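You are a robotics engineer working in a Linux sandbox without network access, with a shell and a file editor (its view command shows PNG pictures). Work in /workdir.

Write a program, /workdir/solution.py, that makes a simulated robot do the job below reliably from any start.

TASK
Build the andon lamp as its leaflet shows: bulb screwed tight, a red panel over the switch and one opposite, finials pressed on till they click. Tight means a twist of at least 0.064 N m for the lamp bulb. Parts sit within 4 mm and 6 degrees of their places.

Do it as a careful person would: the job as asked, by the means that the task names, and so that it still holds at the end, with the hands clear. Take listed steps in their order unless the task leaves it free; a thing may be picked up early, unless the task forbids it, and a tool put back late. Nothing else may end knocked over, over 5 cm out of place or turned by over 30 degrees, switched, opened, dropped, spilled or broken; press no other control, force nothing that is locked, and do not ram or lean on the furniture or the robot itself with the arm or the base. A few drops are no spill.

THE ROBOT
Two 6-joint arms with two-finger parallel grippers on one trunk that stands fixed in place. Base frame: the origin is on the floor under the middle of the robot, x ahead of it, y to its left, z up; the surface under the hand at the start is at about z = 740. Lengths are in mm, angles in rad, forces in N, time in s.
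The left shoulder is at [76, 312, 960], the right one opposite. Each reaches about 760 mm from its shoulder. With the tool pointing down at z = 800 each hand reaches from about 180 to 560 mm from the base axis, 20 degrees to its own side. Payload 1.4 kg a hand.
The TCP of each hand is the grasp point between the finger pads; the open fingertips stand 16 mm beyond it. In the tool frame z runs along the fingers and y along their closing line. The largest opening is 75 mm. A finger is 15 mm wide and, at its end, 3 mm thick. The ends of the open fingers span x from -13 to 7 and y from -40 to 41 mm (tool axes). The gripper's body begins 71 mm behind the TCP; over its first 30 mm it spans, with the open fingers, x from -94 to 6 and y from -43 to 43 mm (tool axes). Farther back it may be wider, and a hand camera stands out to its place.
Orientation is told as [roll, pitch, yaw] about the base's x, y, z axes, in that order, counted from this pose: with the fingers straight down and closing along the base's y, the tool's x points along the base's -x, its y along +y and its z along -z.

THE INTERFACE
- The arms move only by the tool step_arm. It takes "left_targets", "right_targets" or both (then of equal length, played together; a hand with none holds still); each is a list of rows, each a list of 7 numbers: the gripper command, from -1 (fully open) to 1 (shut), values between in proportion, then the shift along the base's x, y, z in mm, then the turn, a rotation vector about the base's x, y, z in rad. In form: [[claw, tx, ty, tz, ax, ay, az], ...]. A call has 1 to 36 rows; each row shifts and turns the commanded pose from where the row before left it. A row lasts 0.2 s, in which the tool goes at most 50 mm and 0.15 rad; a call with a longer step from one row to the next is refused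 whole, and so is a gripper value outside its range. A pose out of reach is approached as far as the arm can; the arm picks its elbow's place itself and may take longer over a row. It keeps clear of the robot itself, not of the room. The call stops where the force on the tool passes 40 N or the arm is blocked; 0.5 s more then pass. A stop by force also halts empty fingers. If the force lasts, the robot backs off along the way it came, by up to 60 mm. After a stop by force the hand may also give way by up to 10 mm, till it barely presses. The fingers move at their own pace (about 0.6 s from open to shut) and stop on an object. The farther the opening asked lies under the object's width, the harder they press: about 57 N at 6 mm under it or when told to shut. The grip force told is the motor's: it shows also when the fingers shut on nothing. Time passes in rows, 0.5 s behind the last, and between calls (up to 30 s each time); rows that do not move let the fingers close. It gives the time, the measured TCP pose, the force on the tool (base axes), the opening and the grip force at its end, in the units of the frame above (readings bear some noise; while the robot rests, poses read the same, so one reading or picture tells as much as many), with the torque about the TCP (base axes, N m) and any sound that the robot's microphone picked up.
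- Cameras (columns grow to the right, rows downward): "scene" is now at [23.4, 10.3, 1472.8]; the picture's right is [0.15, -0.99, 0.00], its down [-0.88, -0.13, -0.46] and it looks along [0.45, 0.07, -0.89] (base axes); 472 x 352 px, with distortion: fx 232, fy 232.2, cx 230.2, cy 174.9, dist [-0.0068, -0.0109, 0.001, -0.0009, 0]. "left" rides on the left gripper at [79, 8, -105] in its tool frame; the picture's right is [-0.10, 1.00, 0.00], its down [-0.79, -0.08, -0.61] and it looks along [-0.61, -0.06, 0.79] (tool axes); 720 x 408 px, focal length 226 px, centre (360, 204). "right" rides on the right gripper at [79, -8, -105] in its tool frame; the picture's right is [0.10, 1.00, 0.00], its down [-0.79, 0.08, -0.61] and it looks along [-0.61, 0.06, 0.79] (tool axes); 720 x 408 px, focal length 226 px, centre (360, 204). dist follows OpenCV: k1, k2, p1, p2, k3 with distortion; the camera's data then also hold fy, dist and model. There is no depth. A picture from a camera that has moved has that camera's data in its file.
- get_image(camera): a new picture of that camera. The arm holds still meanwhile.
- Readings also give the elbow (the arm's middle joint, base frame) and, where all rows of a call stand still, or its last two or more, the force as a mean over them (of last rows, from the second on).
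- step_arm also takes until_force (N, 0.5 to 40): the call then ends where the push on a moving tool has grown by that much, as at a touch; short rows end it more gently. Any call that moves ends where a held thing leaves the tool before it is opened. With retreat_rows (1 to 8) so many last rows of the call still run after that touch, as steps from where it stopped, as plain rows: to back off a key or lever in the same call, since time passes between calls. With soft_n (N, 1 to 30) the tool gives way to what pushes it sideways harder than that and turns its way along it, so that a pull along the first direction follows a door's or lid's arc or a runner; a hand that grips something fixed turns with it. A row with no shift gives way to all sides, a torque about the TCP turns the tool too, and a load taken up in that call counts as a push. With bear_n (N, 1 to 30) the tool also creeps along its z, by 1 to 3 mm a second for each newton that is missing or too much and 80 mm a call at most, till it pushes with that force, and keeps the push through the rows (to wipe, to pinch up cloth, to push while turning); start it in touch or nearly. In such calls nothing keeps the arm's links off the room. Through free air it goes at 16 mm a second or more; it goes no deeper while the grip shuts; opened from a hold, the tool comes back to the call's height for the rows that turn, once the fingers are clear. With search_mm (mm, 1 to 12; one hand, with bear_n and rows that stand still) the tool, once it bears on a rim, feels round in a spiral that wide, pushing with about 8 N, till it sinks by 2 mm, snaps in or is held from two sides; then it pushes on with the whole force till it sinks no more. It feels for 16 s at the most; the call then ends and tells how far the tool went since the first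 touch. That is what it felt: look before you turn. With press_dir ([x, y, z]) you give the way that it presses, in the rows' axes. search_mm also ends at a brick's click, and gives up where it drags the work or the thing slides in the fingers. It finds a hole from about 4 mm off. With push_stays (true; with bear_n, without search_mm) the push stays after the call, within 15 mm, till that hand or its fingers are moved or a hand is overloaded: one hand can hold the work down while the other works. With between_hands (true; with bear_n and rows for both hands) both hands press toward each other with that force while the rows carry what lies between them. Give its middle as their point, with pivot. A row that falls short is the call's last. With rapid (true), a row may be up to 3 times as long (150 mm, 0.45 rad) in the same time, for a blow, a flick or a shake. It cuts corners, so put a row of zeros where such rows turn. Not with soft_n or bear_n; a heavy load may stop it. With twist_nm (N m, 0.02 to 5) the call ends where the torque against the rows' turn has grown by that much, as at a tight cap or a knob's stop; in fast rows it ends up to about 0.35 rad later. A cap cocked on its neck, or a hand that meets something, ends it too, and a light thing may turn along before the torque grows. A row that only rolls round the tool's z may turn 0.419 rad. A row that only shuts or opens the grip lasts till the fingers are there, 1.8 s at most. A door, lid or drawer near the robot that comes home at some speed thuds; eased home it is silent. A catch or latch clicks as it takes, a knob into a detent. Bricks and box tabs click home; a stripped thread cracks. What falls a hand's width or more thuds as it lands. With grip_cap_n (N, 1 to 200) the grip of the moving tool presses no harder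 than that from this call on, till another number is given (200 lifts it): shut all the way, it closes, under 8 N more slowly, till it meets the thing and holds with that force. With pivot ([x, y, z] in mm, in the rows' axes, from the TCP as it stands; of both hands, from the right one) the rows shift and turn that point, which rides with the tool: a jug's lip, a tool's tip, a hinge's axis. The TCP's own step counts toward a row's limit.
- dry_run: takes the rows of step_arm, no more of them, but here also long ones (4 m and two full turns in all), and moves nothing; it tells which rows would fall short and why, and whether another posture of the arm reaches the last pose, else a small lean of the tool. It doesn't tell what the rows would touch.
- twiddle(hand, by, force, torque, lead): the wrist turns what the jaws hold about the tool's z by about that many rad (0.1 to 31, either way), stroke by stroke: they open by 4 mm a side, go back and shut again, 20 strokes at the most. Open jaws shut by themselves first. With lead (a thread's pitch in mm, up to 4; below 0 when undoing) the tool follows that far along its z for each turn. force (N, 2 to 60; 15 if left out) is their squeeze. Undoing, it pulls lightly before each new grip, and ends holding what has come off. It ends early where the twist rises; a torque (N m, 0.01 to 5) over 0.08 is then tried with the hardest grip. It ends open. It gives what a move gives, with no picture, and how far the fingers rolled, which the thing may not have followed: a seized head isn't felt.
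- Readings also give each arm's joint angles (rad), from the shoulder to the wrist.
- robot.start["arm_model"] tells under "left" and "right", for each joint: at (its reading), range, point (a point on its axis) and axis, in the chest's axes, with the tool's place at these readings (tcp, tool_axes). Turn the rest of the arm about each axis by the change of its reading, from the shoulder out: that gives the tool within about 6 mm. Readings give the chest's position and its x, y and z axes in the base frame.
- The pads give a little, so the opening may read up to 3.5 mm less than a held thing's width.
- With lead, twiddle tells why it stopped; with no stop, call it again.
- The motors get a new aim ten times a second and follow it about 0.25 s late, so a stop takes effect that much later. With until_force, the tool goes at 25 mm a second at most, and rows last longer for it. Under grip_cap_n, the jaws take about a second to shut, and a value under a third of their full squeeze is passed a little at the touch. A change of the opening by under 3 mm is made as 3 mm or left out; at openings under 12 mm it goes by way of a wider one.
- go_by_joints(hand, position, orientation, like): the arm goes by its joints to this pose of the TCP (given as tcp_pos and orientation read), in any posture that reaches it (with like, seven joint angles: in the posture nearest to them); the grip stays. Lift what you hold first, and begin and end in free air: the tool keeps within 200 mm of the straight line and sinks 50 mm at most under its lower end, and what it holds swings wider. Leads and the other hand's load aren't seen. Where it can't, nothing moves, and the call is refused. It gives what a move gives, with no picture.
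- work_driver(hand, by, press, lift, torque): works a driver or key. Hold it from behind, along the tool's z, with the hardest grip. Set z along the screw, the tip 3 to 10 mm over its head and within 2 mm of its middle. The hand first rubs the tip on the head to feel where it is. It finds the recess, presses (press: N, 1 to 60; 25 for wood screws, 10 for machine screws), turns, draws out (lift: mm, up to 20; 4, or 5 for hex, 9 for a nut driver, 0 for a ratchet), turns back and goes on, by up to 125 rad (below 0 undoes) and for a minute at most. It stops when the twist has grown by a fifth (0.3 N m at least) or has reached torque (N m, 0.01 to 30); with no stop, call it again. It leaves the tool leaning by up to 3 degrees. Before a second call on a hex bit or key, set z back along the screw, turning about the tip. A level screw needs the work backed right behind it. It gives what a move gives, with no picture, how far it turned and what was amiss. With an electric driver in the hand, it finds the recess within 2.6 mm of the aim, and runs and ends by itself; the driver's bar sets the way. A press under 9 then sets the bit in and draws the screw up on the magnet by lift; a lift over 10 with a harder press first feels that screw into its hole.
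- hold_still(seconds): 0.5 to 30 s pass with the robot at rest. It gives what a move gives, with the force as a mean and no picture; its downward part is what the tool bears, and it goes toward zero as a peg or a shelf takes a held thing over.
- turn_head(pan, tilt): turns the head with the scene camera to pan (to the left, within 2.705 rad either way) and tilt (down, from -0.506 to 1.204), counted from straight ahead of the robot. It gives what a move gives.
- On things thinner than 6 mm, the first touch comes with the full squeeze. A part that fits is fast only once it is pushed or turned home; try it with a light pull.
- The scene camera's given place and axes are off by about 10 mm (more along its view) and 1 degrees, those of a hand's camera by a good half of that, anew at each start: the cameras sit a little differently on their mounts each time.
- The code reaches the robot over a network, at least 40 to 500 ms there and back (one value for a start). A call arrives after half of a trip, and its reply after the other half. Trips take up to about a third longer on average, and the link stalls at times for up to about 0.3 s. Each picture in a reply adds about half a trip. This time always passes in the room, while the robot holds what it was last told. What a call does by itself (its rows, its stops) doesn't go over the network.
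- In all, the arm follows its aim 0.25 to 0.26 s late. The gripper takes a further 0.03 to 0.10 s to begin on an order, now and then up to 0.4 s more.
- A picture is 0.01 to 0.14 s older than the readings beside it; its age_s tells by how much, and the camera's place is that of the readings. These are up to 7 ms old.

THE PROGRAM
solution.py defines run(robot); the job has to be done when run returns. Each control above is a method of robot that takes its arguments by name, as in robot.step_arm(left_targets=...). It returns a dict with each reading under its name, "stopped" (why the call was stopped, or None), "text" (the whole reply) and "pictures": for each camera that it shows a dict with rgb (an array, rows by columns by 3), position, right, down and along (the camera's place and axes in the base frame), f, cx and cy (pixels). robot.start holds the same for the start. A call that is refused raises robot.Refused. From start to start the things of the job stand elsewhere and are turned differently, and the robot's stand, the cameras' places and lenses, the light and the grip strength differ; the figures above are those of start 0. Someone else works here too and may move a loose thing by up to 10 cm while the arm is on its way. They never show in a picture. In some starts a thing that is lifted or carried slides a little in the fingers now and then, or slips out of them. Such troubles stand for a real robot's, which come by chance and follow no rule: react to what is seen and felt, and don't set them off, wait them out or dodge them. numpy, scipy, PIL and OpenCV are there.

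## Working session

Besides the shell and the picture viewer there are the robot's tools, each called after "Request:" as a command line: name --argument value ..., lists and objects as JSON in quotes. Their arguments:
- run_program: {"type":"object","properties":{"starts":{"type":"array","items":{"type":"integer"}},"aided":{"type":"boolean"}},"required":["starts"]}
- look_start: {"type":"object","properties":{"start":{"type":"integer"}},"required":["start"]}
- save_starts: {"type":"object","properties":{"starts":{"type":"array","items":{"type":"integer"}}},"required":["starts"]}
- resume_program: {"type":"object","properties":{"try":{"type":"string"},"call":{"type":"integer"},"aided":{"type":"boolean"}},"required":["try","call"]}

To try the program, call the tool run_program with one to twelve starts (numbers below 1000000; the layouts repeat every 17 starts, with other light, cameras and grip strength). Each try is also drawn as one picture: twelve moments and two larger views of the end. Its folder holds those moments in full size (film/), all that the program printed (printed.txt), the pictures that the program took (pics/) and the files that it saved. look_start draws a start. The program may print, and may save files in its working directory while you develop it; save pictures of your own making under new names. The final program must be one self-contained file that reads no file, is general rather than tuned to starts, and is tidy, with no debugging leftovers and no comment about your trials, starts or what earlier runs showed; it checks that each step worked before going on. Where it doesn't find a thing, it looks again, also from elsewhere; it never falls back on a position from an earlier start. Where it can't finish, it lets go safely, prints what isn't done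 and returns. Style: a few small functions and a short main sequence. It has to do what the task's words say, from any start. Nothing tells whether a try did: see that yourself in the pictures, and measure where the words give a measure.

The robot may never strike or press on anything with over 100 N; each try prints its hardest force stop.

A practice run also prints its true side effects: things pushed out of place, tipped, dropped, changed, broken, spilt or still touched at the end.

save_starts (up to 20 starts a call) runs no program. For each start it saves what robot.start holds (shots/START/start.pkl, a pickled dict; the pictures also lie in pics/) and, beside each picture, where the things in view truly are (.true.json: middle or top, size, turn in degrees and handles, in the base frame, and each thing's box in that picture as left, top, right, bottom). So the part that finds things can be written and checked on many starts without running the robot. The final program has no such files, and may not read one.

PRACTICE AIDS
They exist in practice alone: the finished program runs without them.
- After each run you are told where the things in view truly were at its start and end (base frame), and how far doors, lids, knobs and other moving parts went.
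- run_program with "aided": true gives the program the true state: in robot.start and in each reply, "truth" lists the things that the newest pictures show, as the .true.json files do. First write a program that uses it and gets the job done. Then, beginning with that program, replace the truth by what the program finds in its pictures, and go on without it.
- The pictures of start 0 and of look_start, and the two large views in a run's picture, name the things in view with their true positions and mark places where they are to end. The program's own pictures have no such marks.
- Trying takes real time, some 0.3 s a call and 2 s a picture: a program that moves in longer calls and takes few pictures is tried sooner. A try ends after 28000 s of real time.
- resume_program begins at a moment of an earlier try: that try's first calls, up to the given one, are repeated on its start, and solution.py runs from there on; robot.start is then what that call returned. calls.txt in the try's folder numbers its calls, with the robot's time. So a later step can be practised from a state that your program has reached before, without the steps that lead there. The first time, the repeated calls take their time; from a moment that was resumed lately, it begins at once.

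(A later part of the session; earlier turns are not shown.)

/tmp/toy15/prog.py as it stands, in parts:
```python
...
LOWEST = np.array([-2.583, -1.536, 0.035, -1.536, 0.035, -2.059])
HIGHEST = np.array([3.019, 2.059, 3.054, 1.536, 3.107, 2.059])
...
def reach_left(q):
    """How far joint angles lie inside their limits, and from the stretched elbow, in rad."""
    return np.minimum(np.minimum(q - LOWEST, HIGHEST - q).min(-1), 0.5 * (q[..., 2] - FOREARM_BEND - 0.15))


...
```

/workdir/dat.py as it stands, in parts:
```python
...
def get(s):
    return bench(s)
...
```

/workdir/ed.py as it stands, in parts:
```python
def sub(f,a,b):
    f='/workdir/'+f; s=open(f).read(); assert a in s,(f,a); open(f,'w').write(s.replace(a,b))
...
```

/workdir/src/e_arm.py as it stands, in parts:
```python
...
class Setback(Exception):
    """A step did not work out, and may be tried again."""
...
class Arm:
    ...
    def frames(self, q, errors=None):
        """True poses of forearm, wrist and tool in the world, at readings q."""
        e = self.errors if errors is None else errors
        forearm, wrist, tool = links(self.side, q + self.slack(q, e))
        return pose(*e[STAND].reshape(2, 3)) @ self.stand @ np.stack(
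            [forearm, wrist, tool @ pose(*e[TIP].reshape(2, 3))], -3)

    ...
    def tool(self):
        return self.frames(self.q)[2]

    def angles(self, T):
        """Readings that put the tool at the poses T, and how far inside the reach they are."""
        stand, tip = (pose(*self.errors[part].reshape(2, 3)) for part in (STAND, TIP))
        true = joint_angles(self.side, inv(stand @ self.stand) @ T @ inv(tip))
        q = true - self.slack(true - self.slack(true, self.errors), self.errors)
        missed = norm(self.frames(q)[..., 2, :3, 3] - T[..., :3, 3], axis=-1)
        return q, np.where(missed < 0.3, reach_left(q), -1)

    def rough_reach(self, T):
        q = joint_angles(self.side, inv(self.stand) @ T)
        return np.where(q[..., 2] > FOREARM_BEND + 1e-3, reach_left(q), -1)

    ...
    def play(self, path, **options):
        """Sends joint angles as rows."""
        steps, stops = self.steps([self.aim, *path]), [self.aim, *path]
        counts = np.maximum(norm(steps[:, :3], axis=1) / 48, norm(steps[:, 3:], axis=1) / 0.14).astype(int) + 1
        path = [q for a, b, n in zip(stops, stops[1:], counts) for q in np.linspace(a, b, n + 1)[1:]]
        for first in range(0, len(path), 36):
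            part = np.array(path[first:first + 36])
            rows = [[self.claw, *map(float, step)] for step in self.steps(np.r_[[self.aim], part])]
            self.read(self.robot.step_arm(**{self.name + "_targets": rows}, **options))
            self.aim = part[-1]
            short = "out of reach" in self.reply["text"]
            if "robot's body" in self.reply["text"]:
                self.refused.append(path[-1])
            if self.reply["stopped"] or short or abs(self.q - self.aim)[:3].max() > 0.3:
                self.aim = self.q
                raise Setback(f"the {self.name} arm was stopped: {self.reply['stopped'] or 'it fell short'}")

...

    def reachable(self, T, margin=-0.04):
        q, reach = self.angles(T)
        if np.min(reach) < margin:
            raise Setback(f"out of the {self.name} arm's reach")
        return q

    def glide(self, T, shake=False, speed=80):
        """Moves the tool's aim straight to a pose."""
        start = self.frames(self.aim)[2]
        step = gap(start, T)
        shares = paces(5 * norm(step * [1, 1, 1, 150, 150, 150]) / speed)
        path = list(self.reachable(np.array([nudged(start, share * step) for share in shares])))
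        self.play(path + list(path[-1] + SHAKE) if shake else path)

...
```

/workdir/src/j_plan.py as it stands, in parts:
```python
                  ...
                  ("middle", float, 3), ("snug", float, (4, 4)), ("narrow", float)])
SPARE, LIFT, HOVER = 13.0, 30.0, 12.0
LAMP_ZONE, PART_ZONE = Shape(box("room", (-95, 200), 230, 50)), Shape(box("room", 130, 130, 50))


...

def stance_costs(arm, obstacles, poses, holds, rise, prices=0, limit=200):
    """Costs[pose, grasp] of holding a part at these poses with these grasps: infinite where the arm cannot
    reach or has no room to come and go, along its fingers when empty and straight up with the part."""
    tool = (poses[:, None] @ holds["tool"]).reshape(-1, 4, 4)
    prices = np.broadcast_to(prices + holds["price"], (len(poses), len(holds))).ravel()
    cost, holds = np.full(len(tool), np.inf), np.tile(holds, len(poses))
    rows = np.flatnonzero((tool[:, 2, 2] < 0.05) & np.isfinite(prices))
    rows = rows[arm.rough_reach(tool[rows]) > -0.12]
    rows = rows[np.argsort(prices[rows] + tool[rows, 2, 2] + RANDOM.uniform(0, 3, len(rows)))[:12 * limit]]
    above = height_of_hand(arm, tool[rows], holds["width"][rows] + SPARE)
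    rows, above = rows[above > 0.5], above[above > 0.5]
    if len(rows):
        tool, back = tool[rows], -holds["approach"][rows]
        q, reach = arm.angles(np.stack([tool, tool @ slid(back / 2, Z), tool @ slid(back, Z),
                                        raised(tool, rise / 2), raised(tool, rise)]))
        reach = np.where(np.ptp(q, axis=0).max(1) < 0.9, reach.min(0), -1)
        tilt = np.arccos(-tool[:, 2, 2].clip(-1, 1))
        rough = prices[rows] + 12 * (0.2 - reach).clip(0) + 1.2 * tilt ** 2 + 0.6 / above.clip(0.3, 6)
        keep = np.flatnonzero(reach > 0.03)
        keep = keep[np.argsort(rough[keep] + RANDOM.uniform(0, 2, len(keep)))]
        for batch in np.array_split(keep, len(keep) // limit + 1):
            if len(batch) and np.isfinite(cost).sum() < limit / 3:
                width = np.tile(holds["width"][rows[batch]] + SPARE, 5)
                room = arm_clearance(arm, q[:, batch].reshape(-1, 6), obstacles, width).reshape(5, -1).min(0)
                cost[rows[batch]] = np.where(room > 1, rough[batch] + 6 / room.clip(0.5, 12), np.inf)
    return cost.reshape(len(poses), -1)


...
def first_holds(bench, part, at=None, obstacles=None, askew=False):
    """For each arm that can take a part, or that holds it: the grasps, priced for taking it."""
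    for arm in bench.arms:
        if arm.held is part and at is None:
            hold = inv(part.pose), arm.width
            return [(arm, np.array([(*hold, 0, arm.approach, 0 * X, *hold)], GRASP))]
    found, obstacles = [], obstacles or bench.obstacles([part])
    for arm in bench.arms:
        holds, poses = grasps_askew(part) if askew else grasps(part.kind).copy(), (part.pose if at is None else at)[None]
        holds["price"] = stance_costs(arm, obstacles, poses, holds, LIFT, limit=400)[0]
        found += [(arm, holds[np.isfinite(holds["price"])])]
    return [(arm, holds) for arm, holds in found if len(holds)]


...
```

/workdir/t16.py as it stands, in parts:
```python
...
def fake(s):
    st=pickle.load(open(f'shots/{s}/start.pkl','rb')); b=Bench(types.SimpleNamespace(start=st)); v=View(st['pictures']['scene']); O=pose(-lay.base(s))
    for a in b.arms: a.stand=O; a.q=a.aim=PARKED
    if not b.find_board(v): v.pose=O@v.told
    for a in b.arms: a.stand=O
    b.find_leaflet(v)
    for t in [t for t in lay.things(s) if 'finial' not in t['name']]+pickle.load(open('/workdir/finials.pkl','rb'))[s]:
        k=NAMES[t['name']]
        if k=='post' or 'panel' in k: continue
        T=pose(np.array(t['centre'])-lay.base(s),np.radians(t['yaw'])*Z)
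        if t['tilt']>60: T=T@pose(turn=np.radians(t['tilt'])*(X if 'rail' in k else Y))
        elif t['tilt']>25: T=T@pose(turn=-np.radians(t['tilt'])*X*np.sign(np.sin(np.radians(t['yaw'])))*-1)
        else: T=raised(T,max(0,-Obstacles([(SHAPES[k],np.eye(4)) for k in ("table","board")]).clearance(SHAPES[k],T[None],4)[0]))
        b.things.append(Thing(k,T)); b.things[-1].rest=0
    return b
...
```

```bash
cd /workdir && cat src/c_vision.py src/i_detect.py
```

```text
# ---------------------------------------------------------------- fitting models to pictures

class View:
    """One picture, with the pose of the camera that took it."""

    def __init__(self, picture):
        self.f, self.centre = picture["f"], np.array([picture["cx"], picture["cy"]]) - 0.5
        self.rgb = picture["rgb"]
        if "dist" in picture:
            K = np.array([[self.f, 0, self.centre[0]], [0, self.f, self.centre[1]], [0, 0, 1]])
            self.rgb = cv2.undistort(self.rgb, K, np.array(picture["dist"]))
        self.size = np.array(self.rgb.shape[1::-1])
        self.told = frame(*(unit(np.array(picture[k])) for k in ("right", "down", "along")),
                          picture["position"])
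        self.pose = self.told
        self.blurred = {}

    def smooth(self, sigma):
        if sigma not in self.blurred:
            self.blurred[sigma] = cv2.GaussianBlur(self.rgb.astype(np.float32), (0, 0), sigma)
        return self.blurred[sigma]

    def sample(self, uv, sigma=0.6):
        """Colours at the pixels uv[rows, columns]."""
        uv = uv.astype(np.float32)
        return cv2.remap(self.smooth(sigma), uv[..., 0], uv[..., 1], cv2.INTER_LINEAR,
                         borderMode=cv2.BORDER_REPLICATE)

    def sees(self, bodies):
        """The bodies of the world in the camera's frame."""
        world = inv(self.pose)
        return [(shape, world @ T) for shape, T in bodies]

    def project(self, p):
        return self.centre + self.f * p[..., :2] / np.maximum(p[..., 2:], 1.0)

    def rays(self, uv):
        return np.c_[(uv - self.centre) / self.f, np.ones(len(uv))]

    def holds(self, uv, border=3):
        return ((uv > border) & (uv < self.size - 1 - border)).all(-1)

    def cast(self, bodies, uv):
        """Depth, body, material and normal of what each pixel shows.

        bodies lists (shape, pose in the camera's frame).
        """
        planes = np.concatenate([s.planes_at(T) for s, T in bodies]).astype(np.float32)
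        corners = np.concatenate([apply(T, s.corners) for s, T in bodies])
        owner = np.concatenate([np.full(len(s.planes), i) for i, (s, _) in enumerate(bodies)])
        materials = np.concatenate([s.material for s, _ in bodies])
        seen, ahead = self.project(corners), corners[..., 2] > 1
        low = np.where(ahead.all(1)[:, None], seen.min(1), -np.inf)
        high = np.where(ahead.all(1)[:, None], seen.max(1), np.inf)
        u, v = uv[:, :1], uv[:, 1:]
        ray, solid = np.nonzero((u > low[:, 0]) & (u < high[:, 0]) & (v > low[:, 1])
                                & (v < high[:, 1]) & ahead.any(1))
        p = planes[solid]
        slope = (p[..., :3] @ self.rays(uv).astype(np.float32)[ray, :, None])[..., 0] + 1e-12
        reach = -p[..., 3] / slope
        entry = np.where(slope < 0, reach, -1e9)
        near = entry.max(1)
        hits = np.flatnonzero((near < np.where(slope > 0, reach, 1e9).min(1)) & (near > 1))
        hits = hits[np.argsort(-near[hits])]
        depth, body = np.full(len(uv), 1e4), np.full(len(uv), -1)
        material, normal = np.zeros(len(uv), int), np.zeros((len(uv), 3))
        depth[ray[hits]], body[ray[hits]] = near[hits], owner[solid[hits]]
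        material[ray[hits]] = materials[solid[hits]]
        normal[ray[hits]] = p[hits, entry[hits].argmax(1), :3]
        return depth, body, material, normal


def edge_points(view, shape, T, spacing):
    """Points along the edges of a body that face the camera, with the edges' directions."""
    a, b = apply(T, shape.edges[:, 0]), apply(T, shape.edges[:, 1])
    normals = shape.edges[:, 2:] @ T[:3, :3].T
    facing = np.einsum("ijk,ik->ij", normals, a) < 0
    sharp = (normals[:, 0] * normals[:, 1]).sum(1) < 0.5
    wanted = (facing[:, 0] != facing[:, 1]) | (facing.all(1) & sharp)
    pixels = norm(np.cross(b - a, unit(a + b)), axis=1) * view.f / np.maximum(norm(a + b, axis=1) / 2, 50)
    total = np.cumsum(np.minimum(pixels, 600) * wanted)
    marks = np.arange(spacing / 2, total[-1], spacing)
    edge = np.searchsorted(total, marks)
    along = (total[edge] - marks) / np.minimum(pixels, 600)[edge]
    start, span = shape.edges[edge, 0], shape.edges[edge, 1] - shape.edges[edge, 0]
    return start + along[:, None] * span, unit(span)


class Outline:
    """The visible edge points of some bodies in a view, with the colour step expected at each."""

    def __init__(self, view, bodies, others, spacing):
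        self.view = view
        found = [edge_points(view, shape, T, spacing) for shape, T in bodies]
        body = np.concatenate([np.full(len(p), i) for i, (p, _) in enumerate(found)])
        local = np.concatenate([p for p, _ in found])
        point = np.concatenate([apply(T, p) for (_, T), (p, _) in zip(bodies, found)])
        way = np.concatenate([d @ T[:3, :3].T for (_, T), (_, d) in zip(bodies, found)])
        uv = view.project(point)
        normal = unit(view.project(point + 0.1 * way) - uv) @ [[0, 1], [-1, 0]]
        keep = np.flatnonzero(view.holds(uv) & (point[:, 2] > 20))
        offsets = np.array([-1.6, -0.1, 0.1, 1.6])[:, None, None]
        probes = (uv[keep] + offsets * normal[keep]).reshape(-1, 2)
        depth, owner, material, face = (a.reshape(4, len(keep), *a.shape[1:])
                                        for a in view.cast(bodies + others, probes))
        up = inv(view.pose)[:3, 2]
        colour = LOG_COLOUR[material] + np.where(owner < 0, 0, 0.35 * (face @ up - 1))[..., None]
        step, at_edge = colour[3] - colour[0], colour[2] - colour[1]
        z = point[keep, 2]
        own = ((owner[1:3] == body[keep]) & (abs(depth[1:3] - z) < 1 + 0.01 * z)).any(0)
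        own &= depth[1:3].min(0) > z - 1 - 0.01 * z
        jump = abs(depth[2] - depth[1]) > 4 + 0.02 * z
        fold = (face[1] * face[2]).sum(1) < 0.5
        good = own & ((norm(at_edge, axis=1) > 0.15) | jump | fold) & (norm(step - at_edge, axis=1) < 0.5)
        good &= (material[[0, 3]] != MATERIAL["black"]).any(0)
        backdrop = (owner[[0, 3]] < 0).any(0)
        self.signed = (norm(step, axis=1) > np.where(backdrop, 0.9, 0.3))[good]
        self.step = unit(step[good])
        self.weight = np.where(norm(step, axis=1) > 0.3, 1.0, np.where(backdrop, 0.6, 0.3))[good]
        keep = keep[good]
        self.body, self.local, self.normal = body[keep], local[keep], normal[keep]

    def __len__(self):
        return len(self.body)

    def pixels(self, poses):
        T = np.array(poses)[self.body]
        return self.view.project(np.einsum("nij,nj->ni", T[:, :3, :3], self.local) + T[:, :3, 3])

    def contrast(self, before, after):
        """How much the colours on the two sides of each point look like its edge."""
        step = np.log((after + 25) / (before + 25))
        along = np.einsum("nkc,nc->nk", step, self.step)
        size = np.sqrt(np.einsum("nkc,nkc->nk", step, step))
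        return np.where(self.signed[:, None], np.maximum(along, 0), size)

    def scores(self, uv, sigma):
        """Edge scores from 0 to 1 at trial pixels uv[point, trial]."""
        reach = max(1.0, sigma) * self.normal[:, None]
        c = self.contrast(self.view.sample(uv - reach, sigma), self.view.sample(uv + reach, sigma))
        return c / (c + 0.25)

    def measure(self, uv, reach):
        """Offset along the normal to the nearest good edge, and the trust in it."""
        s = np.arange(-reach - 1.5, reach + 1.51, 0.25)
        line = uv[:, None] + s[:, None] * self.normal[:, None]
        side = self.normal[:, None, ::-1] * [1, -1]
        colours = sum(self.view.sample(line + k * side) for k in (-1, 0, 1)) / 3
        before, after, s = colours[:, :-6], colours[:, 6:], s[3:-3]
        contrast = self.contrast(before, after)
        slope = norm(after - before, axis=2) * (contrast > 0.02)
        peak = (slope[:, 1:-1] >= slope[:, :-2]) & (slope[:, 1:-1] > slope[:, 2:])
        merit = peak * np.sqrt(contrast[:, 1:-1]) * np.exp(-0.5 * (s[1:-1] / (0.7 * reach)) ** 2)
        i, k = np.arange(len(uv)), merit.argmax(1) + 1
        low, mid, high = slope[i, k - 1], slope[i, k], slope[i, k + 1]
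        offset = s[k] + 0.125 * np.clip((high - low) / (2 * mid - low - high + 1e-6), -1, 1)
        trust = np.clip((contrast[i, k] - 0.04) / 0.2, 0, 1) * (merit.max(1) > 0)
        return offset, trust


class Fit:
    """Fits the numbers x of a model to pictures, given a normal prior about zero.

    model(x) gives, for each view, the (shape, pose in the camera's frame) to be
    matched; others holds what may hide them or lie behind them.  faith tells how
    much each body counts in the fine fit.
    """

    def __init__(self, views, model, others, sigma, spacing=4.0, faith=None):
        self.views, self.model, self.others, self.spacing = views, model, others, spacing
        self.faith = np.ones(99) if faith is None else np.array(faith)
        sigma = np.array(sigma, float)
        self.root = np.diag(sigma) if sigma.ndim == 1 else np.linalg.cholesky(sigma)
        self.y = np.zeros(len(sigma))
        self.information = np.eye(len(sigma))

    @property
    def x(self):
        return self.root @ self.y

    @property
    def covariance(self):
        return self.root @ inv(self.information) @ self.root.T

    def trace(self, spacing):
        outlines = [Outline(view, bodies, others, spacing)
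                    for view, bodies, others in zip(self.views, self.model(self.x), self.others)]
        self.outlines = outlines
        return sum(map(len, outlines)) > 3

    def pixels(self, y):
        return [o.pixels([T for _, T in bodies])
                for o, bodies in zip(self.outlines, self.model(self.root @ y))]

    def linearised(self):
        """For each view that shows something: outline, pixels and their derivatives."""
        uv = self.pixels(self.y)
        moved = [self.pixels(self.y + 0.01 * e) for e in np.eye(len(self.y))]
        return [(o, uv[i], np.stack([100 * (m[i] - uv[i]) for m in moved], -1))
                for i, o in enumerate(self.outlines) if len(o)]

    def search(self, blurs=(3.0, 2.0, 1.2), trials=400, spread=1.0):
        """Coarse alignment by sampling, from blurred to sharp."""
        cover = np.eye(len(self.y)) * spread ** 2
        for sigma in blurs:
            if not self.trace(2 * self.spacing):
                break
            terms, mean = self.linearised(), np.zeros(len(self.y))
            total = sum(o.weight.sum() for o, _, _ in terms)
            for _ in range(3):
                steps = RANDOM.multivariate_normal(mean, cover, trials)
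                steps[0] = mean
                score = sum(o.weight @ o.scores(uv[:, None] + (J @ steps.T).transpose(0, 2, 1), sigma)
                            for o, uv, J in terms) / total
                best = steps[np.argsort(0.003 * ((self.y + steps) ** 2).sum(1) - score)[:trials // 20]]
                mean = best[:trials // 60].mean(0)
                cover = 0.3 * cover + (best - mean).T @ (best - mean) / len(best)
            self.y = self.y + mean
        return self

    def unsure(self):
        """By about how many pixels the prior leaves the outlines open."""
        if not self.trace(3 * self.spacing):
            return 0
        return np.percentile(np.concatenate([norm(J, axis=(1, 2)) for _, _, J in self.linearised()]), 80)

    def align(self):
        """Searches as widely as the prior asks for, then refines."""
        unsure = self.unsure()
        blurs = [blur for blur in (8, 5, 3, 2, 1.2) if blur < 0.8 * unsure]
        return self.search(blurs, 900 if unsure > 8 else 300).refine()

    def refine(self, reaches=(3.0, 2.0, 1.5)):
        """Robust least squares on the edges found near the model's own."""
        for reach in reaches:
            if not self.trace(self.spacing):
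                break
            terms = self.linearised()
            J = np.concatenate([np.einsum("ni,nik->nk", o.normal, D) for o, _, D in terms])
            offset, trust = np.concatenate([o.measure(uv, reach) for o, uv, _ in terms], axis=1)
            trust = trust * np.concatenate([self.faith[o.body] * o.weight / np.sqrt(1 + np.bincount(o.body)[o.body] / 60)
                                            for o, _, _ in terms])
            step = np.zeros(len(self.y))
            for scale in reach * np.array([0.6, 0.4, 0.3, 0.3]):
                w = trust / (1 + ((offset - J @ step) / scale) ** 2) ** 2 / 0.7 ** 2
                self.information = np.eye(len(step)) + J.T @ (w[:, None] * J)
                step = np.linalg.solve(self.information, J.T @ (w * offset) - self.y)
            self.y = self.y + step
        return self

    def support(self):
        """For each body: the share of its visible outline that the pictures confirm, and its length."""
        self.trace(self.spacing)
        count = len(self.model(self.x)[0])
        found, total = np.zeros(count), np.zeros(count)
        for o, uv in zip(self.outlines, self.pixels(self.y)):
            if len(o):
                offset, trust = o.measure(uv, 2.0)
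                found += np.bincount(o.body, o.weight * trust * np.exp(-(offset / 0.9) ** 2), count)
                total += np.bincount(o.body, o.weight, count)
        return found / (total + 2), total * self.spacing


# ---------------------------------------------------------------- finding loose parts

UPRIGHT, ON_SIDE, ON_END, UPSIDE_DOWN = (pose(turn=np.pi / 2 * t) for t in (0 * X, X, Y, 2 * X))
# For each kind of part: its main material, and the ways in which it can lie.
LOOKS = {
    "battery": ("green", [UPRIGHT, pose(turn=0.55 * X), ON_SIDE, ON_END]),
    "holder": ("white", [UPRIGHT, ON_SIDE, UPSIDE_DOWN]),
    "bulb": ("glass", [ON_END, pose(turn=2.1 * Y)]),
    "plain rail": ("dark", [UPRIGHT, ON_SIDE]),
    "lipped rail": ("light", [UPRIGHT, ON_SIDE, UPSIDE_DOWN]),
    "finial": ("brass", [UPRIGHT, ON_END]),
    "post": ("post", [ON_END]),
    "red panel": ("red", [ON_SIDE]),
    "cream panel": ("cream", [ON_SIDE]),
}
ROUND = ("bulb", "finial")
HUES = np.array([[1, -1, 0], [0, -1, 1], [1 / 3, 1 / 3, 1 / 3]], np.float32).T
LYING_FLAT = np.array([3, 3, 0.3, 0.005, 0.005, 0.12])
LYING_ASLANT = np.array([3, 3, 3, 0.12, 0.12, 0.12])


def coarse_grid(view):
    return np.mgrid[2:view.size[1]:4, 2:view.size[0]:4][::-1].transpose(1, 2, 0)


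def mask(view, bodies):
    """For every fourth pixel, the depth up to which a part would show apart from the bodies, and their material."""
    uv = coarse_grid(view)
    depth, _, material, _ = view.cast(bodies, uv.reshape(-1, 2))
    low = apply(view.pose, view.rays(uv.reshape(-1, 2)) * depth[:, None])[:, 2] < 1
    floor = low & np.isin(material, [MATERIAL[name] for name in ("felt", "table", "light")])
    depth = np.where(floor, depth + 25, depth - 45).reshape(uv.shape[:2])
    return cv2.erode(depth, np.ones((2, 2))), material.reshape(uv.shape[:2])


def study(bench, view):
    """Prepares a picture for finding parts: masks what stands there anyway, and takes colours against the felt."""
    view.open, material = mask(view, view.sees(bench.bodies(bench.loose())) + view.others)
    tint = np.log(view.smooth(0.7) + 25) @ HUES
    felt = tint[2::4, 2::4][material == MATERIAL["felt"]]
    usual = LOG_COLOUR[MATERIAL["felt"]] @ HUES
    view.tint = tint - (np.percentile(felt, 55, axis=0) if len(felt) > 50 else usual).astype(np.float32)
    return view


def likeness(tint, material):
    """How much colours look like a material, from 0 to 1."""
    mean = (LOG_COLOUR[MATERIAL[material]] - LOG_COLOUR[MATERIAL["felt"]]) @ HUES
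    spread = [0.05, 0.05, 0.1 if mean[2] > 0 else 0.25] + np.array([0.25, 0.25, 0.1]) * abs(mean)
    off = (tint - mean.astype(np.float32)) / spread.astype(np.float32)
    off[..., 2] *= np.where(off[..., 2] < 0, 0.7, 1).astype(np.float32)
    return 1 / (1 + np.einsum("...i,...i", off, off) / 6) ** 2


def probe(view, points):
    """Colours at points[n, m] of the world, and the weight of each: zero where it is hidden."""
    seen = apply(inv(view.pose).astype(np.float32), points.astype(np.float32))
    uv = view.project(seen).astype(np.float32)
    cell = (uv / 4).astype(int)
    depth = view.depth[cell[..., 1].clip(0, len(view.depth) - 1), cell[..., 0].clip(0, view.depth.shape[1] - 1)]
    z = np.maximum(seen[..., 2], 1)
    weight = (view.holds(uv) & (z > 30) & (z < depth)) * np.minimum(view.f / z, 1.5)
    return np.concatenate([cv2.remap(view.tint, rows, None, cv2.INTER_LINEAR)
                           for rows in np.array_split(uv, len(uv) // 30000 + 1)]), weight


def resting(kind, rest):
    """A part lying on z = 0 in one of its ways."""
    T = LOOKS[kind][1][rest]
    return raised(T, -apply(T, SHAPES[kind].points)[:, 2].min())


@functools.cache
def stencil(kind, rest):
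    """Points of a part just inside and just outside its outline as seen from above; of a round part, from the side."""
    T = ON_END if kind in ROUND else LOOKS[kind][1][rest]
    above = View(dict(f=9000, cx=100.5, cy=100.5, rgb=np.zeros((201, 201, 3)),
                      right=X, down=-Y, along=-Z, position=9000 * Z))
    uv = np.mgrid[:201, :201][::-1].reshape(2, -1).T
    depth = above.cast([(SHAPES[kind], inv(above.pose) @ T)], uv)[0].reshape(201, 201)
    inset = cv2.distanceTransform((depth < 9100).astype(np.uint8), cv2.DIST_L2, 5)
    ring = cv2.findContours((inset > 3).astype(np.uint8), cv2.RETR_EXTERNAL, cv2.CHAIN_APPROX_NONE)[0][0][:, 0]
    count = 12 + len(ring) // 16
    u, v = ring[np.arange(count) * len(ring) // count].T
    dv, du = np.gradient(cv2.GaussianBlur(inset, (0, 0), 1.5))
    inside = np.c_[u - 100, 100 - v, (9000 - depth[v, u]) * (kind not in ROUND)]
    outside = inside + 7 * unit(np.c_[-du[v, u], dv[v, u], np.zeros(count)])
    return apply(inv(T), inside), apply(inv(T), outside)


def stencil_scores(kind, rest, poses, views):
    """How well the pictures show a part's colour inside its outline and another outside, at each pose."""
    inside, outside = stencil(kind, rest)
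    axes, places = poses[:, :3, :3].transpose(0, 2, 1).copy(), poses[:, None, :3, 3]
    score, total = 0, 0.5 * len(inside)
    for view in views:
        if kind in ROUND:
            axes[:, 1] = unit(np.cross(axes[:, 2], places[:, 0] - view.pose[:3, 3]))
        (a, weight), (b, _) = probe(view, inside @ axes + places), probe(view, outside @ axes + places)
        contrast, like = np.sqrt(np.einsum("...i,...i", a - b, a - b)), likeness(a, LOOKS[kind][0])
        if kind == "bulb":
            like = np.where(inside[:, 2] < -12, likeness(a, "steel"), like)
        score += (weight * like * contrast / (contrast + 0.15)).sum(1)
        total += weight.sum(1)
    return score / total


def proposals(kind, views, places):
    """Likely poses of a kind of part near the places, the best first, each with its way of lying."""
    material, rests = LOOKS[kind]
    round_about = 16 * np.array([0 * X, X, Y, -X, -Y])
    salience, total = 0, 0.5
    for view in views:
        tint, weight = probe(view, places[:, None] + round_about)
        contrast = norm(tint[:, 1:] - tint[:, :1], axis=2).max(1)
        salience += weight[:, 0] * likeness(tint[:, 0], material) * contrast / (contrast + 0.15)
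        total += weight[:, 0]
    chance = (salience / total) ** 4 + 1e-12
    found = []
    for rest in range(len(rests)):
        T, inside = resting(kind, rest), stencil(kind, rest)[0]
        n = 300 * len(inside) if len(places) > 5000 else 80 * len(inside)
        poses = spin(2, RANDOM.uniform(0, 2 * np.pi, n)) @ T
        anchors = apply_each(poses, inside[RANDOM.integers(len(inside), size=n)] * RANDOM.uniform(0.6, 1, (n, 1)))
        poses[:, :2, 3] += (places[RANDOM.choice(len(places), n, p=chance / chance.sum())] - anchors)[:, :2]
        poses[:, 2, 3] += ground(poses[:, :3, 3])
        size = norm(inside, axis=1).max()
        for jitter in (1.0, 0.7, 0.4, 0.25, 0):
            scores = stencil_scores(kind, rest, poses, views)
            best = distinct(poses, scores, 0.3 * size, 16 if jitter else 8)
            poses, scores = poses[best], scores[best]
            if jitter:
                poses = np.concatenate([poses, jittered(np.repeat(poses, 40, axis=0), size, jitter)])
        found += [(score, rest, T) for score, T in zip(scores, poses)]
    return sorted(found, key=lambda item: -item[0])


def distinct(poses, scores, apart, count):
    """Indices of the best poses that differ in place or heading."""
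    marks = np.c_[poses[:, :3, 3] / apart, 0.8 * poses[:, :2, 2], 0.02 * apart * poses[:, :2, 0]]
    scores, chosen = scores.copy(), []
    while len(chosen) < count and scores.max() >= 0:
        chosen.append(scores.argmax())
        scores[norm(marks - marks[chosen[-1]], axis=1) < 1] = -1
    return chosen


def jittered(poses, size, scale):
    steps = RANDOM.normal(0, scale, (len(poses), 6))
    turns = Rotation.from_rotvec(steps[:, 3:] * [3, 3, 6] / max(size, 20)).as_matrix()
    out = poses.copy()
    out[:, :3, :3] = turns @ poses[:, :3, :3]
    out[:, :3, 3] += steps[:, :3] * [3, 3, 2]
    out[:, :2, 3] += poses[:, :2, 0] * RANDOM.normal(0, scale * size / 8, (len(poses), 1))
    return out


def fitted(kind, T, spread, views, bodies, blurs=(2, 1.2)):
    """A part fitted to pictures from a first guess, with the share of its outline that they confirm."""
    def model(x):
        return [[(SHAPES[kind], inv(view.pose) @ nudged(T, x))] for view in views]

    others = [view.sees(bodies) + view.others for view in views]
    fit = Fit(views, model, others, spread, 3.0).search(blurs, 90 * len(blurs)).refine()
    part = Thing(kind, nudged(T, fit.x))
    part.cover, part.share, part.length = fit.covariance, *(value[0] for value in fit.support())
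    return part


def level(kind, rest, T):
    """The pose near T in which a part lies flat on the board or the table."""
    flat = resting(kind, rest)
    turn = T @ inv(flat)
    flat = pose([*T[:2, 3], 0], np.arctan2(turn[1, 0] - turn[0, 1], turn[0, 0] + turn[1, 1]) * Z) @ flat
    points = apply(flat, skin(SHAPES[kind], 6))
    return raised(flat, np.percentile(ground(points[points[:, 2] < 2.5]), 60))


def settled(kind, rest, T, views, bodies):
    """The better of two fits: lying flat on the board or the table, or lying aslant."""
    flat, aslant = (fitted(kind, *guess, views, bodies)
                    for guess in ((level(kind, rest, T), LYING_FLAT), (T, LYING_ASLANT)))
    flat.share += 0.04 + 1.5 / norm(SHAPES[kind].points, axis=1).max()
    part = max(flat, aslant, key=lambda part: part.share)
    part.merit = part.share * np.sqrt(stencil_scores(kind, rest, part.pose[None], views)[0])
    part.merit *= 1.4 if kind == "bulb" else 1
    part.rest, part.flat = rest, part is flat
    return part


def detect(bench, kind, views, places, hint=None):
    """A part of this kind that the pictures show near the places and that is not known yet, or None."""
    bodies = bench.bodies()
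    known, loose = Obstacles(bodies), [(t.shape, t.pose) for t in bench.loose()]
    for view in views:
        view.depth = np.minimum(view.open, mask(view, view.sees(loose))[0]) if loose else view.open
    places = places[known.gaps(places) > 3]
    for leaflet in (t for t in bench.things if t.kind == "leaflet"):
        x, y, _ = apply(inv(leaflet.pose), places).T
        places = places[(x < 0) | (abs(y) > 215)]
    guesses, reach = proposals(kind, views, places), 6 + 0.4 * norm(SHAPES[kind].points, axis=1).max()
    if hint:
        guesses.insert(0, (max(guesses[0][0], 0.15), hint.rest, hint.pose))
    for _ in range(4):
        if not guesses or guesses[0][0] < 0.15:
            break
        place = guesses[0][2][:3, 3]
        here = [g for g in guesses if norm(g[2][:3, 3] - place) < reach]
        guesses = [g for g in guesses if norm(g[2][:3, 3] - place) >= reach]
        rivals = [g for g in here if g[0] > 0.65 * here[0][0]][:6]
        best = sorted(views, key=lambda view: -probe(view, place[None, None] + 8 * np.eye(3))[1].sum())[:3]
        part = max((settled(kind, rest, T, best, bodies) for _, rest, T in rivals), key=lambda p: p.merit)
        if (part.merit > 0.25 or hint and part.share > 0.45 and part.merit > 0.12) and known.gaps(part.pose[None, :3, 3])[0] > 0:
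            return part
    return None
```

```bash
cd /workdir && cat mk.py hooks.py rec.py dbg.py lg.sh ed.py; python lay.py
```

```text
"""mk.py -> final file; mk.py - -> with debugging; mk.py RUNDIR CALL -> for resume_program; mk.py exp.py"""
import glob,sys
s=''.join(open(f).read() for f in sorted(glob.glob('/workdir/src/[a-z]_*.py'))); a=sys.argv[1:]
if a:
    s+='\n'+open('/workdir/hooks.py').read()+(open(a[0]).read() if a[0].endswith('.py') else '')
    s+='''
_run=run
def run(robot):
    open('prog.py','w').write(open('/workdir/solution.py').read())
    REC.append(rec.Rec(robot))
    try: _run(REC[0])
    except SystemExit: pass
    except Exception: print(traceback.format_exc()); builtins.print('CRASH')
'''
else: s=''.join(l for l in s.splitlines(True) if '#dbg' not in l)
open('/workdir/solution.py','w').write(s); compile(s,'solution.py','exec'); print(s.count('\n'),'lines')
import sys,os,time; sys.path.insert(0,'/workdir')
import rec
np.set_printoptions(precision=1,suppress=True,linewidth=200)
def said(reply):
    return ' | '.join(l for l in reply['text'].split('\n') if not l.startswith(('time','left','right','chest','head pan','truth')))[:260]
def checkpoint(bench,seats,seat):
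    n=bench.robot.n; print(f'== {seat.kind} {seat.local[:2,3]} call {n} t={max(a.reply["time"] for a in bench.arms):.0f} cpu={time.process_time():.0f}',flush=True)
    rec.dump((bench,seats),f'state{n}.pkl',globals())
def resume(bench,seats,survey):
    import glob
    now=bench.robot.start['time']
    if now<1: survey(bench); return bench,seats
    C=[]
    for f in glob.glob(f'/workdir/runs/*_start{START}/state*.pkl'):
        d,n=f[:-4].split('/state')
        if os.path.exists(d+'/calls.txt') and d!=os.getcwd():
            t=[float(l.split()[1]) for l in open(d+'/calls.txt') if l.split()[0]==n]
            if t: C.append((round(abs(t[0]-now),0),-int(d.split('/')[-1][:3]),f,int(n)))
    _,_,f,n=min(C); bench.robot.n=n; print('resumed',f,min(C)[0])
    b,old=rec.restore(f,globals(),bench.robot); seats=lamp_seats(b.base)
    for a in b.arms: a.__dict__.setdefault('refused',[]); a.__dict__.setdefault('heard','')
    for s,o in zip(seats,old): s.part=o.part
    return b,seats
import builtins,traceback
LOG=open('log.txt','w')
def print(*a,**k): builtins.print(*([f'[{REC[0].n}]'] if REC else []),*a,file=LOG,flush=True)
REC=[]
def mm(g): return g*[1,1,1,1e3,1e3,1e3]
START=int(os.getcwd().split('start')[-1]) if 'start' in os.getcwd() else 0
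NAMES={'battery pack':'battery','bulb holder':'holder','lamp bulb':'bulb','brass finial':'finial','plain rail':'plain rail','lipped rail':'lipped rail','lamp post':'post','red lamp panel':'red panel','cream lamp panel':'cream panel'}
def true(kind,p):
    """true place less p, yaw, tilt"""
    r=REC[0]
    if not r.truth: return ''
    if not hasattr(true,'base'):
        import lay; d=os.getcwd(); os.chdir('/workdir'); true.base=lay.base(START%17); os.chdir(d)
    c=[(np.array(t['centre'])-true.base-p,t['yaw'],t['tilt']) for t in r.truth if NAMES.get(t['name'])==kind]
    return min(c,key=lambda c:norm(c[0])) if c else ''
import pickle,glob,copy,time,traceback,numpy as np,cv2
def strip(r):
    r=dict(r)
    if r.get('pictures'): r['pictures']={c:{**p,'rgb':cv2.imencode('.png',p['rgb'],[cv2.IMWRITE_PNG_COMPRESSION,1])[1]} for c,p in r['pictures'].items()}
    return r
def unstrip(r):
    r=dict(r)
    if r.get('pictures'): r['pictures']={c:{**p,'rgb':cv2.imdecode(p['rgb'],1)} for c,p in r['pictures'].items()}
    return r
class Rec:
    def __init__(s,robot):
        s.r=robot; s.start=robot.start; s.Refused=robot.Refused; s.f=open('calls.pkl','wb'); s.n=0; s.put('start',{},robot.start); s.truth=robot.start.get('truth')
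    def put(s,name,k,r): pickle.dump((name,k,strip(r)),s.f); s.f.flush()
    def __getattr__(s,name):
        def call(**k):
            r=getattr(s.r,name)(**k); s.n+=1; s.put(name,k,r); s.truth=r.get('truth',s.truth); return r
        return call
def calls(run,start='*'):
    f=open(glob.glob(f'/workdir/runs/{int(run):03d}_start{start}/calls.pkl')[0],'rb'); L=[]
    try:
        while 1: L.append(pickle.load(f))
    except (EOFError,pickle.UnpicklingError): return L
class End(BaseException): pass
class Replay:
    class Refused(Exception): pass
    def __init__(s,run,upto=1e9): s.L=calls(run); s.start=unstrip(s.L[0][2]); s.n=0; s.upto=upto; s.truth=s.start.get('truth')
    def __getattr__(s,name):
        def call(**k):
            if s.n>=s.upto or s.n+1>=len(s.L): raise End()
            s.n+=1; nm,kk,r=s.L[s.n]; assert nm==name,(s.n,nm,name); s.truth=r.get('truth',s.truth); return unstrip(r)
        return call
def dump(obj,path,G):
    names={id(v):k for k,v in G.items() if isinstance(v,type) and v.__module__==G['Arm'].__module__ or isinstance(v,G['Shape'])}; names.update({id(v):'S:'+k for k,v in G['SHAPES'].items()})
    class P(pickle.Pickler):
        def persistent_id(s,o): return 'ROBOT' if isinstance(o,(Rec,Replay)) else names.get(id(o))
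    with open(path,'wb') as f: P(f).dump((obj,G['RANDOM'].bit_generator.state))
def restore(path,G,robot):
    class U(pickle.Unpickler):
        def persistent_load(s,n): return robot if n=='ROBOT' else G['SHAPES'][n[2:]] if n[:2]=='S:' else G[n]
    obj,G['RANDOM'].bit_generator.state=U(open(path,'rb')).load(); return obj
from dat import *
def rd(run,s): return glob.glob(f'/workdir/runs/{int(run):03d}_start{s}')[0]
def states(run,s): return sorted(int(f.split('state')[1][:-4]) for f in glob.glob(rd(run,s)+'/state*.pkl'))
def restore(run,s,n,C): return rec.restore(rd(run,s)+f'/state{n}.pkl',globals(),types.SimpleNamespace(start=rec.unstrip(C[0][2])))
def view_at(b,C,u):
    for a in b.arms: a.read([c[2] for c in C[:u] if 'left_tcp_pos' in c[2]][-1])
    cam=C[u][1]['camera']; return b.arms[cam=='right'],View(rec.unstrip(C[u][2])['pictures'][cam])
def survey_views(run,s):
    C=rec.calls(run,s); n=states(run,s)[0]; b,_=restore(run,s,n,C); b.found=b.loose(); b.things=[t for t in b.things if t not in b.found]; V=[]
    for u in range(6,n+1):
        if C[u][0]=='get_image' and C[u][1]['camera']!='scene':
            a,v=view_at(b,C,u); b.look(a,view=v); v.n=u
            if v.placed: V.append(study(b,v))
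    return b,V
def pics(run,s,ns,cols=2,scale=1,box=None):
    C=rec.calls(run,s); ims=[]
    for n in ns:
        while C[n][0]!='get_image': n+=1
        im=list(rec.unstrip(C[n][2])['pictures'].values())[0]['rgb']; im=np.ascontiguousarray(im[::-1,::-1] if im.shape[1]>700 else im)
        ims.append(zoom(im,box or (0,0,9999,9999),scale,.8))
    sheet(ims,cols,labels=ns)
def crop(v,p,r,s=200):
    c=apply(inv(v.pose),np.array(p,float)); uv=v.project(c); r=r*v.f/max(c[2],1)
    return cv2.warpAffine(v.rgb,np.array([[-2*r/s,0,uv[0]+r],[0,-2*r/s,uv[1]+r]]),(s,s),flags=cv2.INTER_CUBIC|cv2.WARP_INVERSE_MAP) if c[2]>20 and v.holds(uv) else None
# lg.sh RUN START [from-call to-call] [grep pattern]
awk -v a=${3:-0} -v b=${4:-99999} '{n=substr($1,2)+0; if (substr($1,1,1)!="[" || n>=a && n<=b) print}' /workdir/runs/$(printf %03d $1)_start$2/log.txt | grep -v " found " | grep -E "${5:-.}" | sed 's/  */ /g; s/array//g; s/\[ /[/g; s/\. / /g; s/\.\]/]/g; s/ \]/]/g' | cut -c1-${W:-220}
def sub(f,a,b):
    f='/workdir/'+f; s=open(f).read(); assert a in s,(f,a); open(f,'w').write(s.replace(a,b))
def between(f,a,b,new):
    f='/workdir/'+f; s=open(f).read(); i=s.index(a); j=s.index(b,i) if b else len(s); open(f,'w').write(s[:i]+new+s[j:])
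0 base 440,50: battery(-183,-67,8 y159) brassf(12,-107,9 y-174) bulbho(-192,-248,15 y-104) lampbu(19,-360,16 y30 t90) lipped(43,424,11 y-82) lipped(-58,445,11 y36) plainr(-50,275,5 y0) plainr(-50,320,5 y0) 
1 base 490,0: battery(138,41,4 y91 t38) brassf(-42,146,9 y93) bulbho(-184,-199,15 y-123) lampbu(-164,-284,16 y55 t90) lipped(73,358,11 y-75) lipped(-63,502,0 y-21) plainr(-101,271,5 y-12) plainr(-131,419,5 y172) 
2 base 490,50: battery(174,38,-3 y89) brassf(30,-136,9 y150) bulbho(149,-223,11 y140 t11) lampbu(7,-457,13 y-71 t123) lipped(41,366,11 y-6) lipped(-139,434,11 y-129) plainr(-50,275,5 y0) plainr(35,457,3 y-157 t13) 
3 base 490,50: battery(-43,-264,8 y-60) brassf(-116,-17,9 y110) bulbho(-188,-240,15 y-138) lampbu(-182,-360,16 y23 t90) lipped(34,356,11 y177) lipped(-37,505,0 y31) plainr(-50,275,5 y0) plainr(-50,320,5 y0) 
4 base 440,150: battery(-130,52,8 y-76) brassf(125,-204,9 y-29) bulbho(-176,-26,15 y-44) lampbu(-164,-288,16 y-79 t90) lipped(-50,365,11 y0) lipped(-18,476,-2 y17 t90) plainr(-183,349,5 y81) plainr(-50,320,5 y0) 
5 base 440,-50: battery(-123,-253,8 y-76) brassf(-222,-11,-3 y-128 t90) bulbho(-214,-114,14 y127 t15) lampbu(114,-319,16 y-60 t90) lipped(-88,373,11 y67) lipped(81,346,11 y-69) plainr(-50,275,5 y0) plainr(9,529,-6 y-147) 
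6 base 440,50: battery(-198,-178,8 y178) brassf(142,-66,-3 y-71 t104) bulbho(-61,-238,15 y-59) lampbu(15,-373,16 y-14 t90) lipped(59,419,11 y40) lipped(-108,478,-2 y-179 t90) plainr(-50,275,5 y0) plainr(-89,322,5 y179) 
7 base 490,-50: battery(-159,-39,8 y-147) brassf(-16,-154,9 y-28) bulbho(162,-180,10 y-108 t12) lampbu(10,-411,16 y-99 t90) lipped(-50,365,11 y0) lipped(10,464,7 y60 t11) plainr(-50,275,5 y0) plainr(-50,320,5 y0) 
8 base 490,150: battery(-180,-81,8 y75) brassf(-121,47,9 y-85) bulbho(-92,-154,15 y-159) lampbu(4,-380,16 y62 t90) lipped(-5,472,-2 y-176 t90) lipped(-50,410,11 y0) plainr(5,275,5 y175) plainr(-83,326,5 y-8) 
9 base 490,100: battery(-177,-156,8 y-167) brassf(-62,-207,9 y-7) bulbho(-99,-270,15 y-21) lampbu(-6,-383,16 y14 t90) lipped(-50,365,11 y0) lipped(-50,410,11 y0) plainr(-50,275,5 y0) plainr(-35,520,-2 y152 t90) 
10 base 490,150: battery(-96,-182,8 y107) brassf(-204,-196,9 y-2) bulbho(8,-238,15 y125) lampbu(-62,-325,16 y74 t90) lipped(-50,365,11 y0) lipped(-43,467,7 y-133 t11) plainr(-50,275,5 y0) plainr(-50,320,5 y0) 
11 base 440,50: battery(-169,-201,8 y92) brassf(-177,-12,9 y-116) bulbho(-35,-211,15 y-37) lampbu(19,-388,16 y66 t90) lipped(-80,330,11 y174) lipped(-50,410,11 y0) plainr(-50,275,5 y0) plainr(21,513,-6 y-18) 
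12 base 490,0: battery(-168,-86,8 y9) brassf(-128,77,9 y95) bulbho(-199,-261,15 y99) lampbu(-67,-408,16 y-18 t90) lipped(-146,392,11 y-177) lipped(-121,488,3 y30 t90) plainr(-50,275,5 y0) plainr(-109,322,5 y5) 
13 base 440,50: battery(-170,-245,8 y171) brassf(111,-188,9 y-135) bulbho(8,-270,15 y100) lampbu(122,-289,16 y86 t94) lipped(-57,483,0 y31) lipped(-50,410,11 y0) plainr(-50,275,5 y0) plainr(-124,351,5 y-177) 
14 base 440,0: battery(118,72,8 y-126) brassf(-201,20,9 y93) bulbho(-19,-220,15 y151) lampbu(88,-402,16 y24 t90) lipped(-161,367,11 y90) lipped(-32,390,11 y13) plainr(15,293,5 y150) plainr(-13,513,-6 y-154) 
15 base 440,100: battery(-103,-213,8 y-64) brassf(-175,6,9 y139) bulbho(-198,-182,15 y-60) lampbu(-185,-303,16 y-61 t90) lipped(69,382,11 y89) lipped(-52,508,0 y-66) plainr(-50,275,5 y0) plainr(-50,320,5 y0) 
16 base 490,150: battery(-61,-214,8 y-109) brassf(152,-138,-2 y15) bulbho(-194,-130,15 y50) lampbu(-170,-335,16 y175 t90) lipped(13,410,11 y-53) lipped(-86,500,0 y180) plainr(-50,275,5 y0) plainr(-50,320,5 y0) 
```

```bash
cd /workdir && cat > /tmp/e1.py <<'EOF'
from ed import *
sub('src/e_arm.py','''    def reachable(self, T, margin=-0.04):
        q, reach = self.angles(T)
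        if np.min(reach) < margin:
            raise Setback(f"out of the {self.name} arm's reach")
        return q
''','''    def reachable(self, T, margin=-0.04):
        """Readings for the poses T; where the wrist would bend too far, the tool leans about its point instead."""
        q, reach = self.angles(T)
        for _ in range(3):
            excess = (q[..., 3:4] - HIGHEST[3] + 0.025).clip(0, 0.1)
            if excess.any():
                T, axes = T.copy(), self.frames(q)[..., 1, :3, 1]
                T[..., :3, :3] = Rotation.from_rotvec(-0.6 * excess * axes).as_matrix() @ T[..., :3, :3]
                q, reach = self.angles(T)
        if np.min(reach) < margin:
            raise Setback(f"out of the {self.name} arm's reach")
        return q
''')
sub('src/e_arm.py','''        steps, stops = self.steps([self.aim, *path]), [self.aim, *path]
''','''        stops = [self.aim, *np.clip(path, LOWEST, HIGHEST)]
        steps = self.steps(stops)
''')
sub('src/j_plan.py','''def stance_costs(arm, obstacles, poses, holds, rise, prices=0, limit=200):
    """Costs[pose, grasp] of holding a part at these poses with these grasps: infinite where the arm cannot
    reach or has no room to come and go, along its fingers when empty and straight up with the part."""''','''def stance_costs(arm, obstacles, poses, holds, rise, prices=0, exact=True):
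    """Costs[pose, grasp] of holding a part at these poses with these grasps: infinite where the arm cannot
    reach or has no room to come and go, along its fingers when empty and straight up with the part.
    Unless it has to be exact, the hand may lean a little to spare the wrist."""
    limit, leeway = 200 if exact else 400, np.multiply.outer([[not exact], [1], [1], [not exact], [not exact]], LEEWAY)''')
sub('src/j_plan.py','''    rows = rows[arm.rough_reach(tool[rows]) > -0.12]''','''    rows = rows[arm.rough_reach(tool[rows]) > -0.2]''')
sub('src/j_plan.py','''        reach = np.where(np.ptp(q, axis=0).max(1) < 0.9, reach.min(0), -1)
        tilt = np.arccos(-tool[:, 2, 2].clip(-1, 1))
        rough = prices[rows] + 12 * (0.2 - reach).clip(0) + 1.2 * tilt ** 2 + 0.6 / above.clip(0.3, 6)
        keep = np.flatnonzero(reach > 0.03)
''','''        keep = np.flatnonzero((reach > -1).all(0) & (reach_left(q - leeway).min(0) > 0.03) & (np.ptp(q, axis=0).max(1) < 0.9))
        tilt, reach = np.arccos(-tool[:, 2, 2].clip(-1, 1)), reach.min(0)
        rough = prices[rows] + 12 * (0.2 - reach).clip(0) + 1.2 * tilt ** 2 + 0.6 / above.clip(0.3, 6)
''')
sub('src/j_plan.py','''LIFT, limit=400)[0]''','''LIFT, exact=False)[0]''')
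sub('src/j_plan.py','''SPARE, LIFT, HOVER = 13.0, 30.0, 12.0
''','''SPARE, LIFT, HOVER = 13.0, 30.0, 12.0
LEEWAY = np.array([0, 0, 0, 0.14, 0, 0])
''')
sub('t16.py','''    for a in b.arms: a.stand=O
''','''    for a in b.arms: a.stand=O; a.errors[9]=float(os.environ.get('J4',0))
''')
EOF
PYTHONPATH=. python /tmp/e1.py; head -20 dat.py dev.py; export OMP_NUM_THREADS=1; (timeout 500 python t26.py 9 10 16 8 > /tmp/a.txt 2>&1 &  J4=-0.08 timeout 500 python t26.py 9 10 16 2 > /tmp/b.txt 2>&1; wait); cat /tmp/a.txt /tmp/b.txt
```

```text
==> dat.py <==
from dev import *
import rec,lay,types
NAMES={'battery pack':'battery','bulb holder':'holder','lamp bulb':'bulb','brass finial':'finial','plain rail':'plain rail','lipped rail':'lipped rail','lamp post':'post','red lamp panel':'red panel','cream lamp panel':'cream panel'}
RUNS={int(d.split('start')[1]):int(d[5:8]) for d in glob.glob('runs/00[7-8]_*')}
def bench(s):
    """replays the survey data of a start: bench, head view, hand views, truth (world)"""
    C=rec.calls(RUNS[s],s); L=pickle.load(open(glob.glob(f'runs/{RUNS[s]:03d}_start{s}/log.pkl')[0],'rb'))
    b=Bench(types.SimpleNamespace(start=rec.unstrip(C[0][2]))); V=[]; truth=[]
    hv=View(rec.unstrip([c for c in C if c[1].get('camera')=='scene'][-1][2])['pictures']['scene']); b.find_board(hv); b.find_leaflet(hv); hv.others=[]; hv.tag='head'
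    for l in L['log']:
        a=b.arms[l['arm']=='right']; a.mount=l['mount']; a.q=l['q']; a.width=l['width']; b.other(a).q=PARKED
        v=View(rec.unstrip(C[l['n']][2])['pictures'][a.name]); T=a.tool; b.look(a,view=v); v.innov=gap(T,a.tool); v.tag=l['tag']; v.arm=a.name; V.append(v)
    for c in C:
        for t in c[2].get('truth') or []:
            p=np.array(t['centre'])-lay.base(s); k=NAMES.get(t['name'],t['name'])
            if not any(u[0]==k and norm(u[1]-p)<8 for u in truth): truth.append((k,p,t['yaw'],t['tilt']))
    return b,hv,V,truth
def get(s):
    return bench(s)
if __name__=='__main__':

==> dev.py <==
import glob,json,pickle,time,sys,os
for _f in sorted(glob.glob('/workdir/src/[a-y]_*.py')): exec(compile(open(_f).read(),_f,'exec'))
from lv import load,sheet,zoom
np.set_printoptions(precision=2,suppress=True,linewidth=200)
def overlay(view,bodies,others=(),s=2,box_=None,gamma=.8,flip=True,spacing=4):
    im=cv2.resize((255*(view.rgb/255.)**gamma).astype(np.uint8),None,fx=s,fy=s,interpolation=cv2.INTER_CUBIC)
    o=Outline(view,list(bodies),list(others),spacing)
    if len(o):
        uv=o.pixels([T for _,T in bodies]); off,tr=o.measure(uv,2.)
        for p,f,t,w in zip(uv,off,tr,o.weight):
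            c=(0,255,255) if (abs(f)<.8 and t>.3) else (255,0,255)
            q=(p+.5)*s-.5
            cv2.circle(im,(int(q[0]*16),int(q[1]*16)),int((16 if w>.5 else 8)*max(1,s/3)),c,-1,cv2.LINE_AA,4)
    if flip and view.size[0]>700: im=np.ascontiguousarray(im[::-1,::-1])
    if box_ is not None: im=im[int(box_[1]*s):int(box_[3]*s),int(box_[0]*s):int(box_[2]*s)]
    return im
def truth_pose(t): return pose(t['centre'],[0,0,np.radians(t['yaw'])])
9 [490. 100.] 32s  bul>r9(20,20 sk0.4) pla>l6(8,47) fin>l9(50,50)
10 [490. 150.] 13s  red:l9(45,45)
16 [490. 150.] 16s  red:l9(45,45) fin:r7(40,40)
8 [490. 150.] 32s  fin^>l3(0,0) bul>r10(10,10 sk0.7) red:l9(45,45) lip>l6(8,67)
9 [490. 100.] 29s  bul>r9(20,20 sk0.4) pla>l5(0,47) fin>l9(50,50)
10 [490. 150.] 13s  red:r10(75,75) cre:l8(23,23)
16 [490. 150.] 15s  red:r10(75,75) cre:l8(23,23) fin:r7(40,40)
2 [490.  50.] 44s  BAT-- pos*>r7(60,30) hol>r11(37,37 sk0.4) bul>r5(19,20)
```

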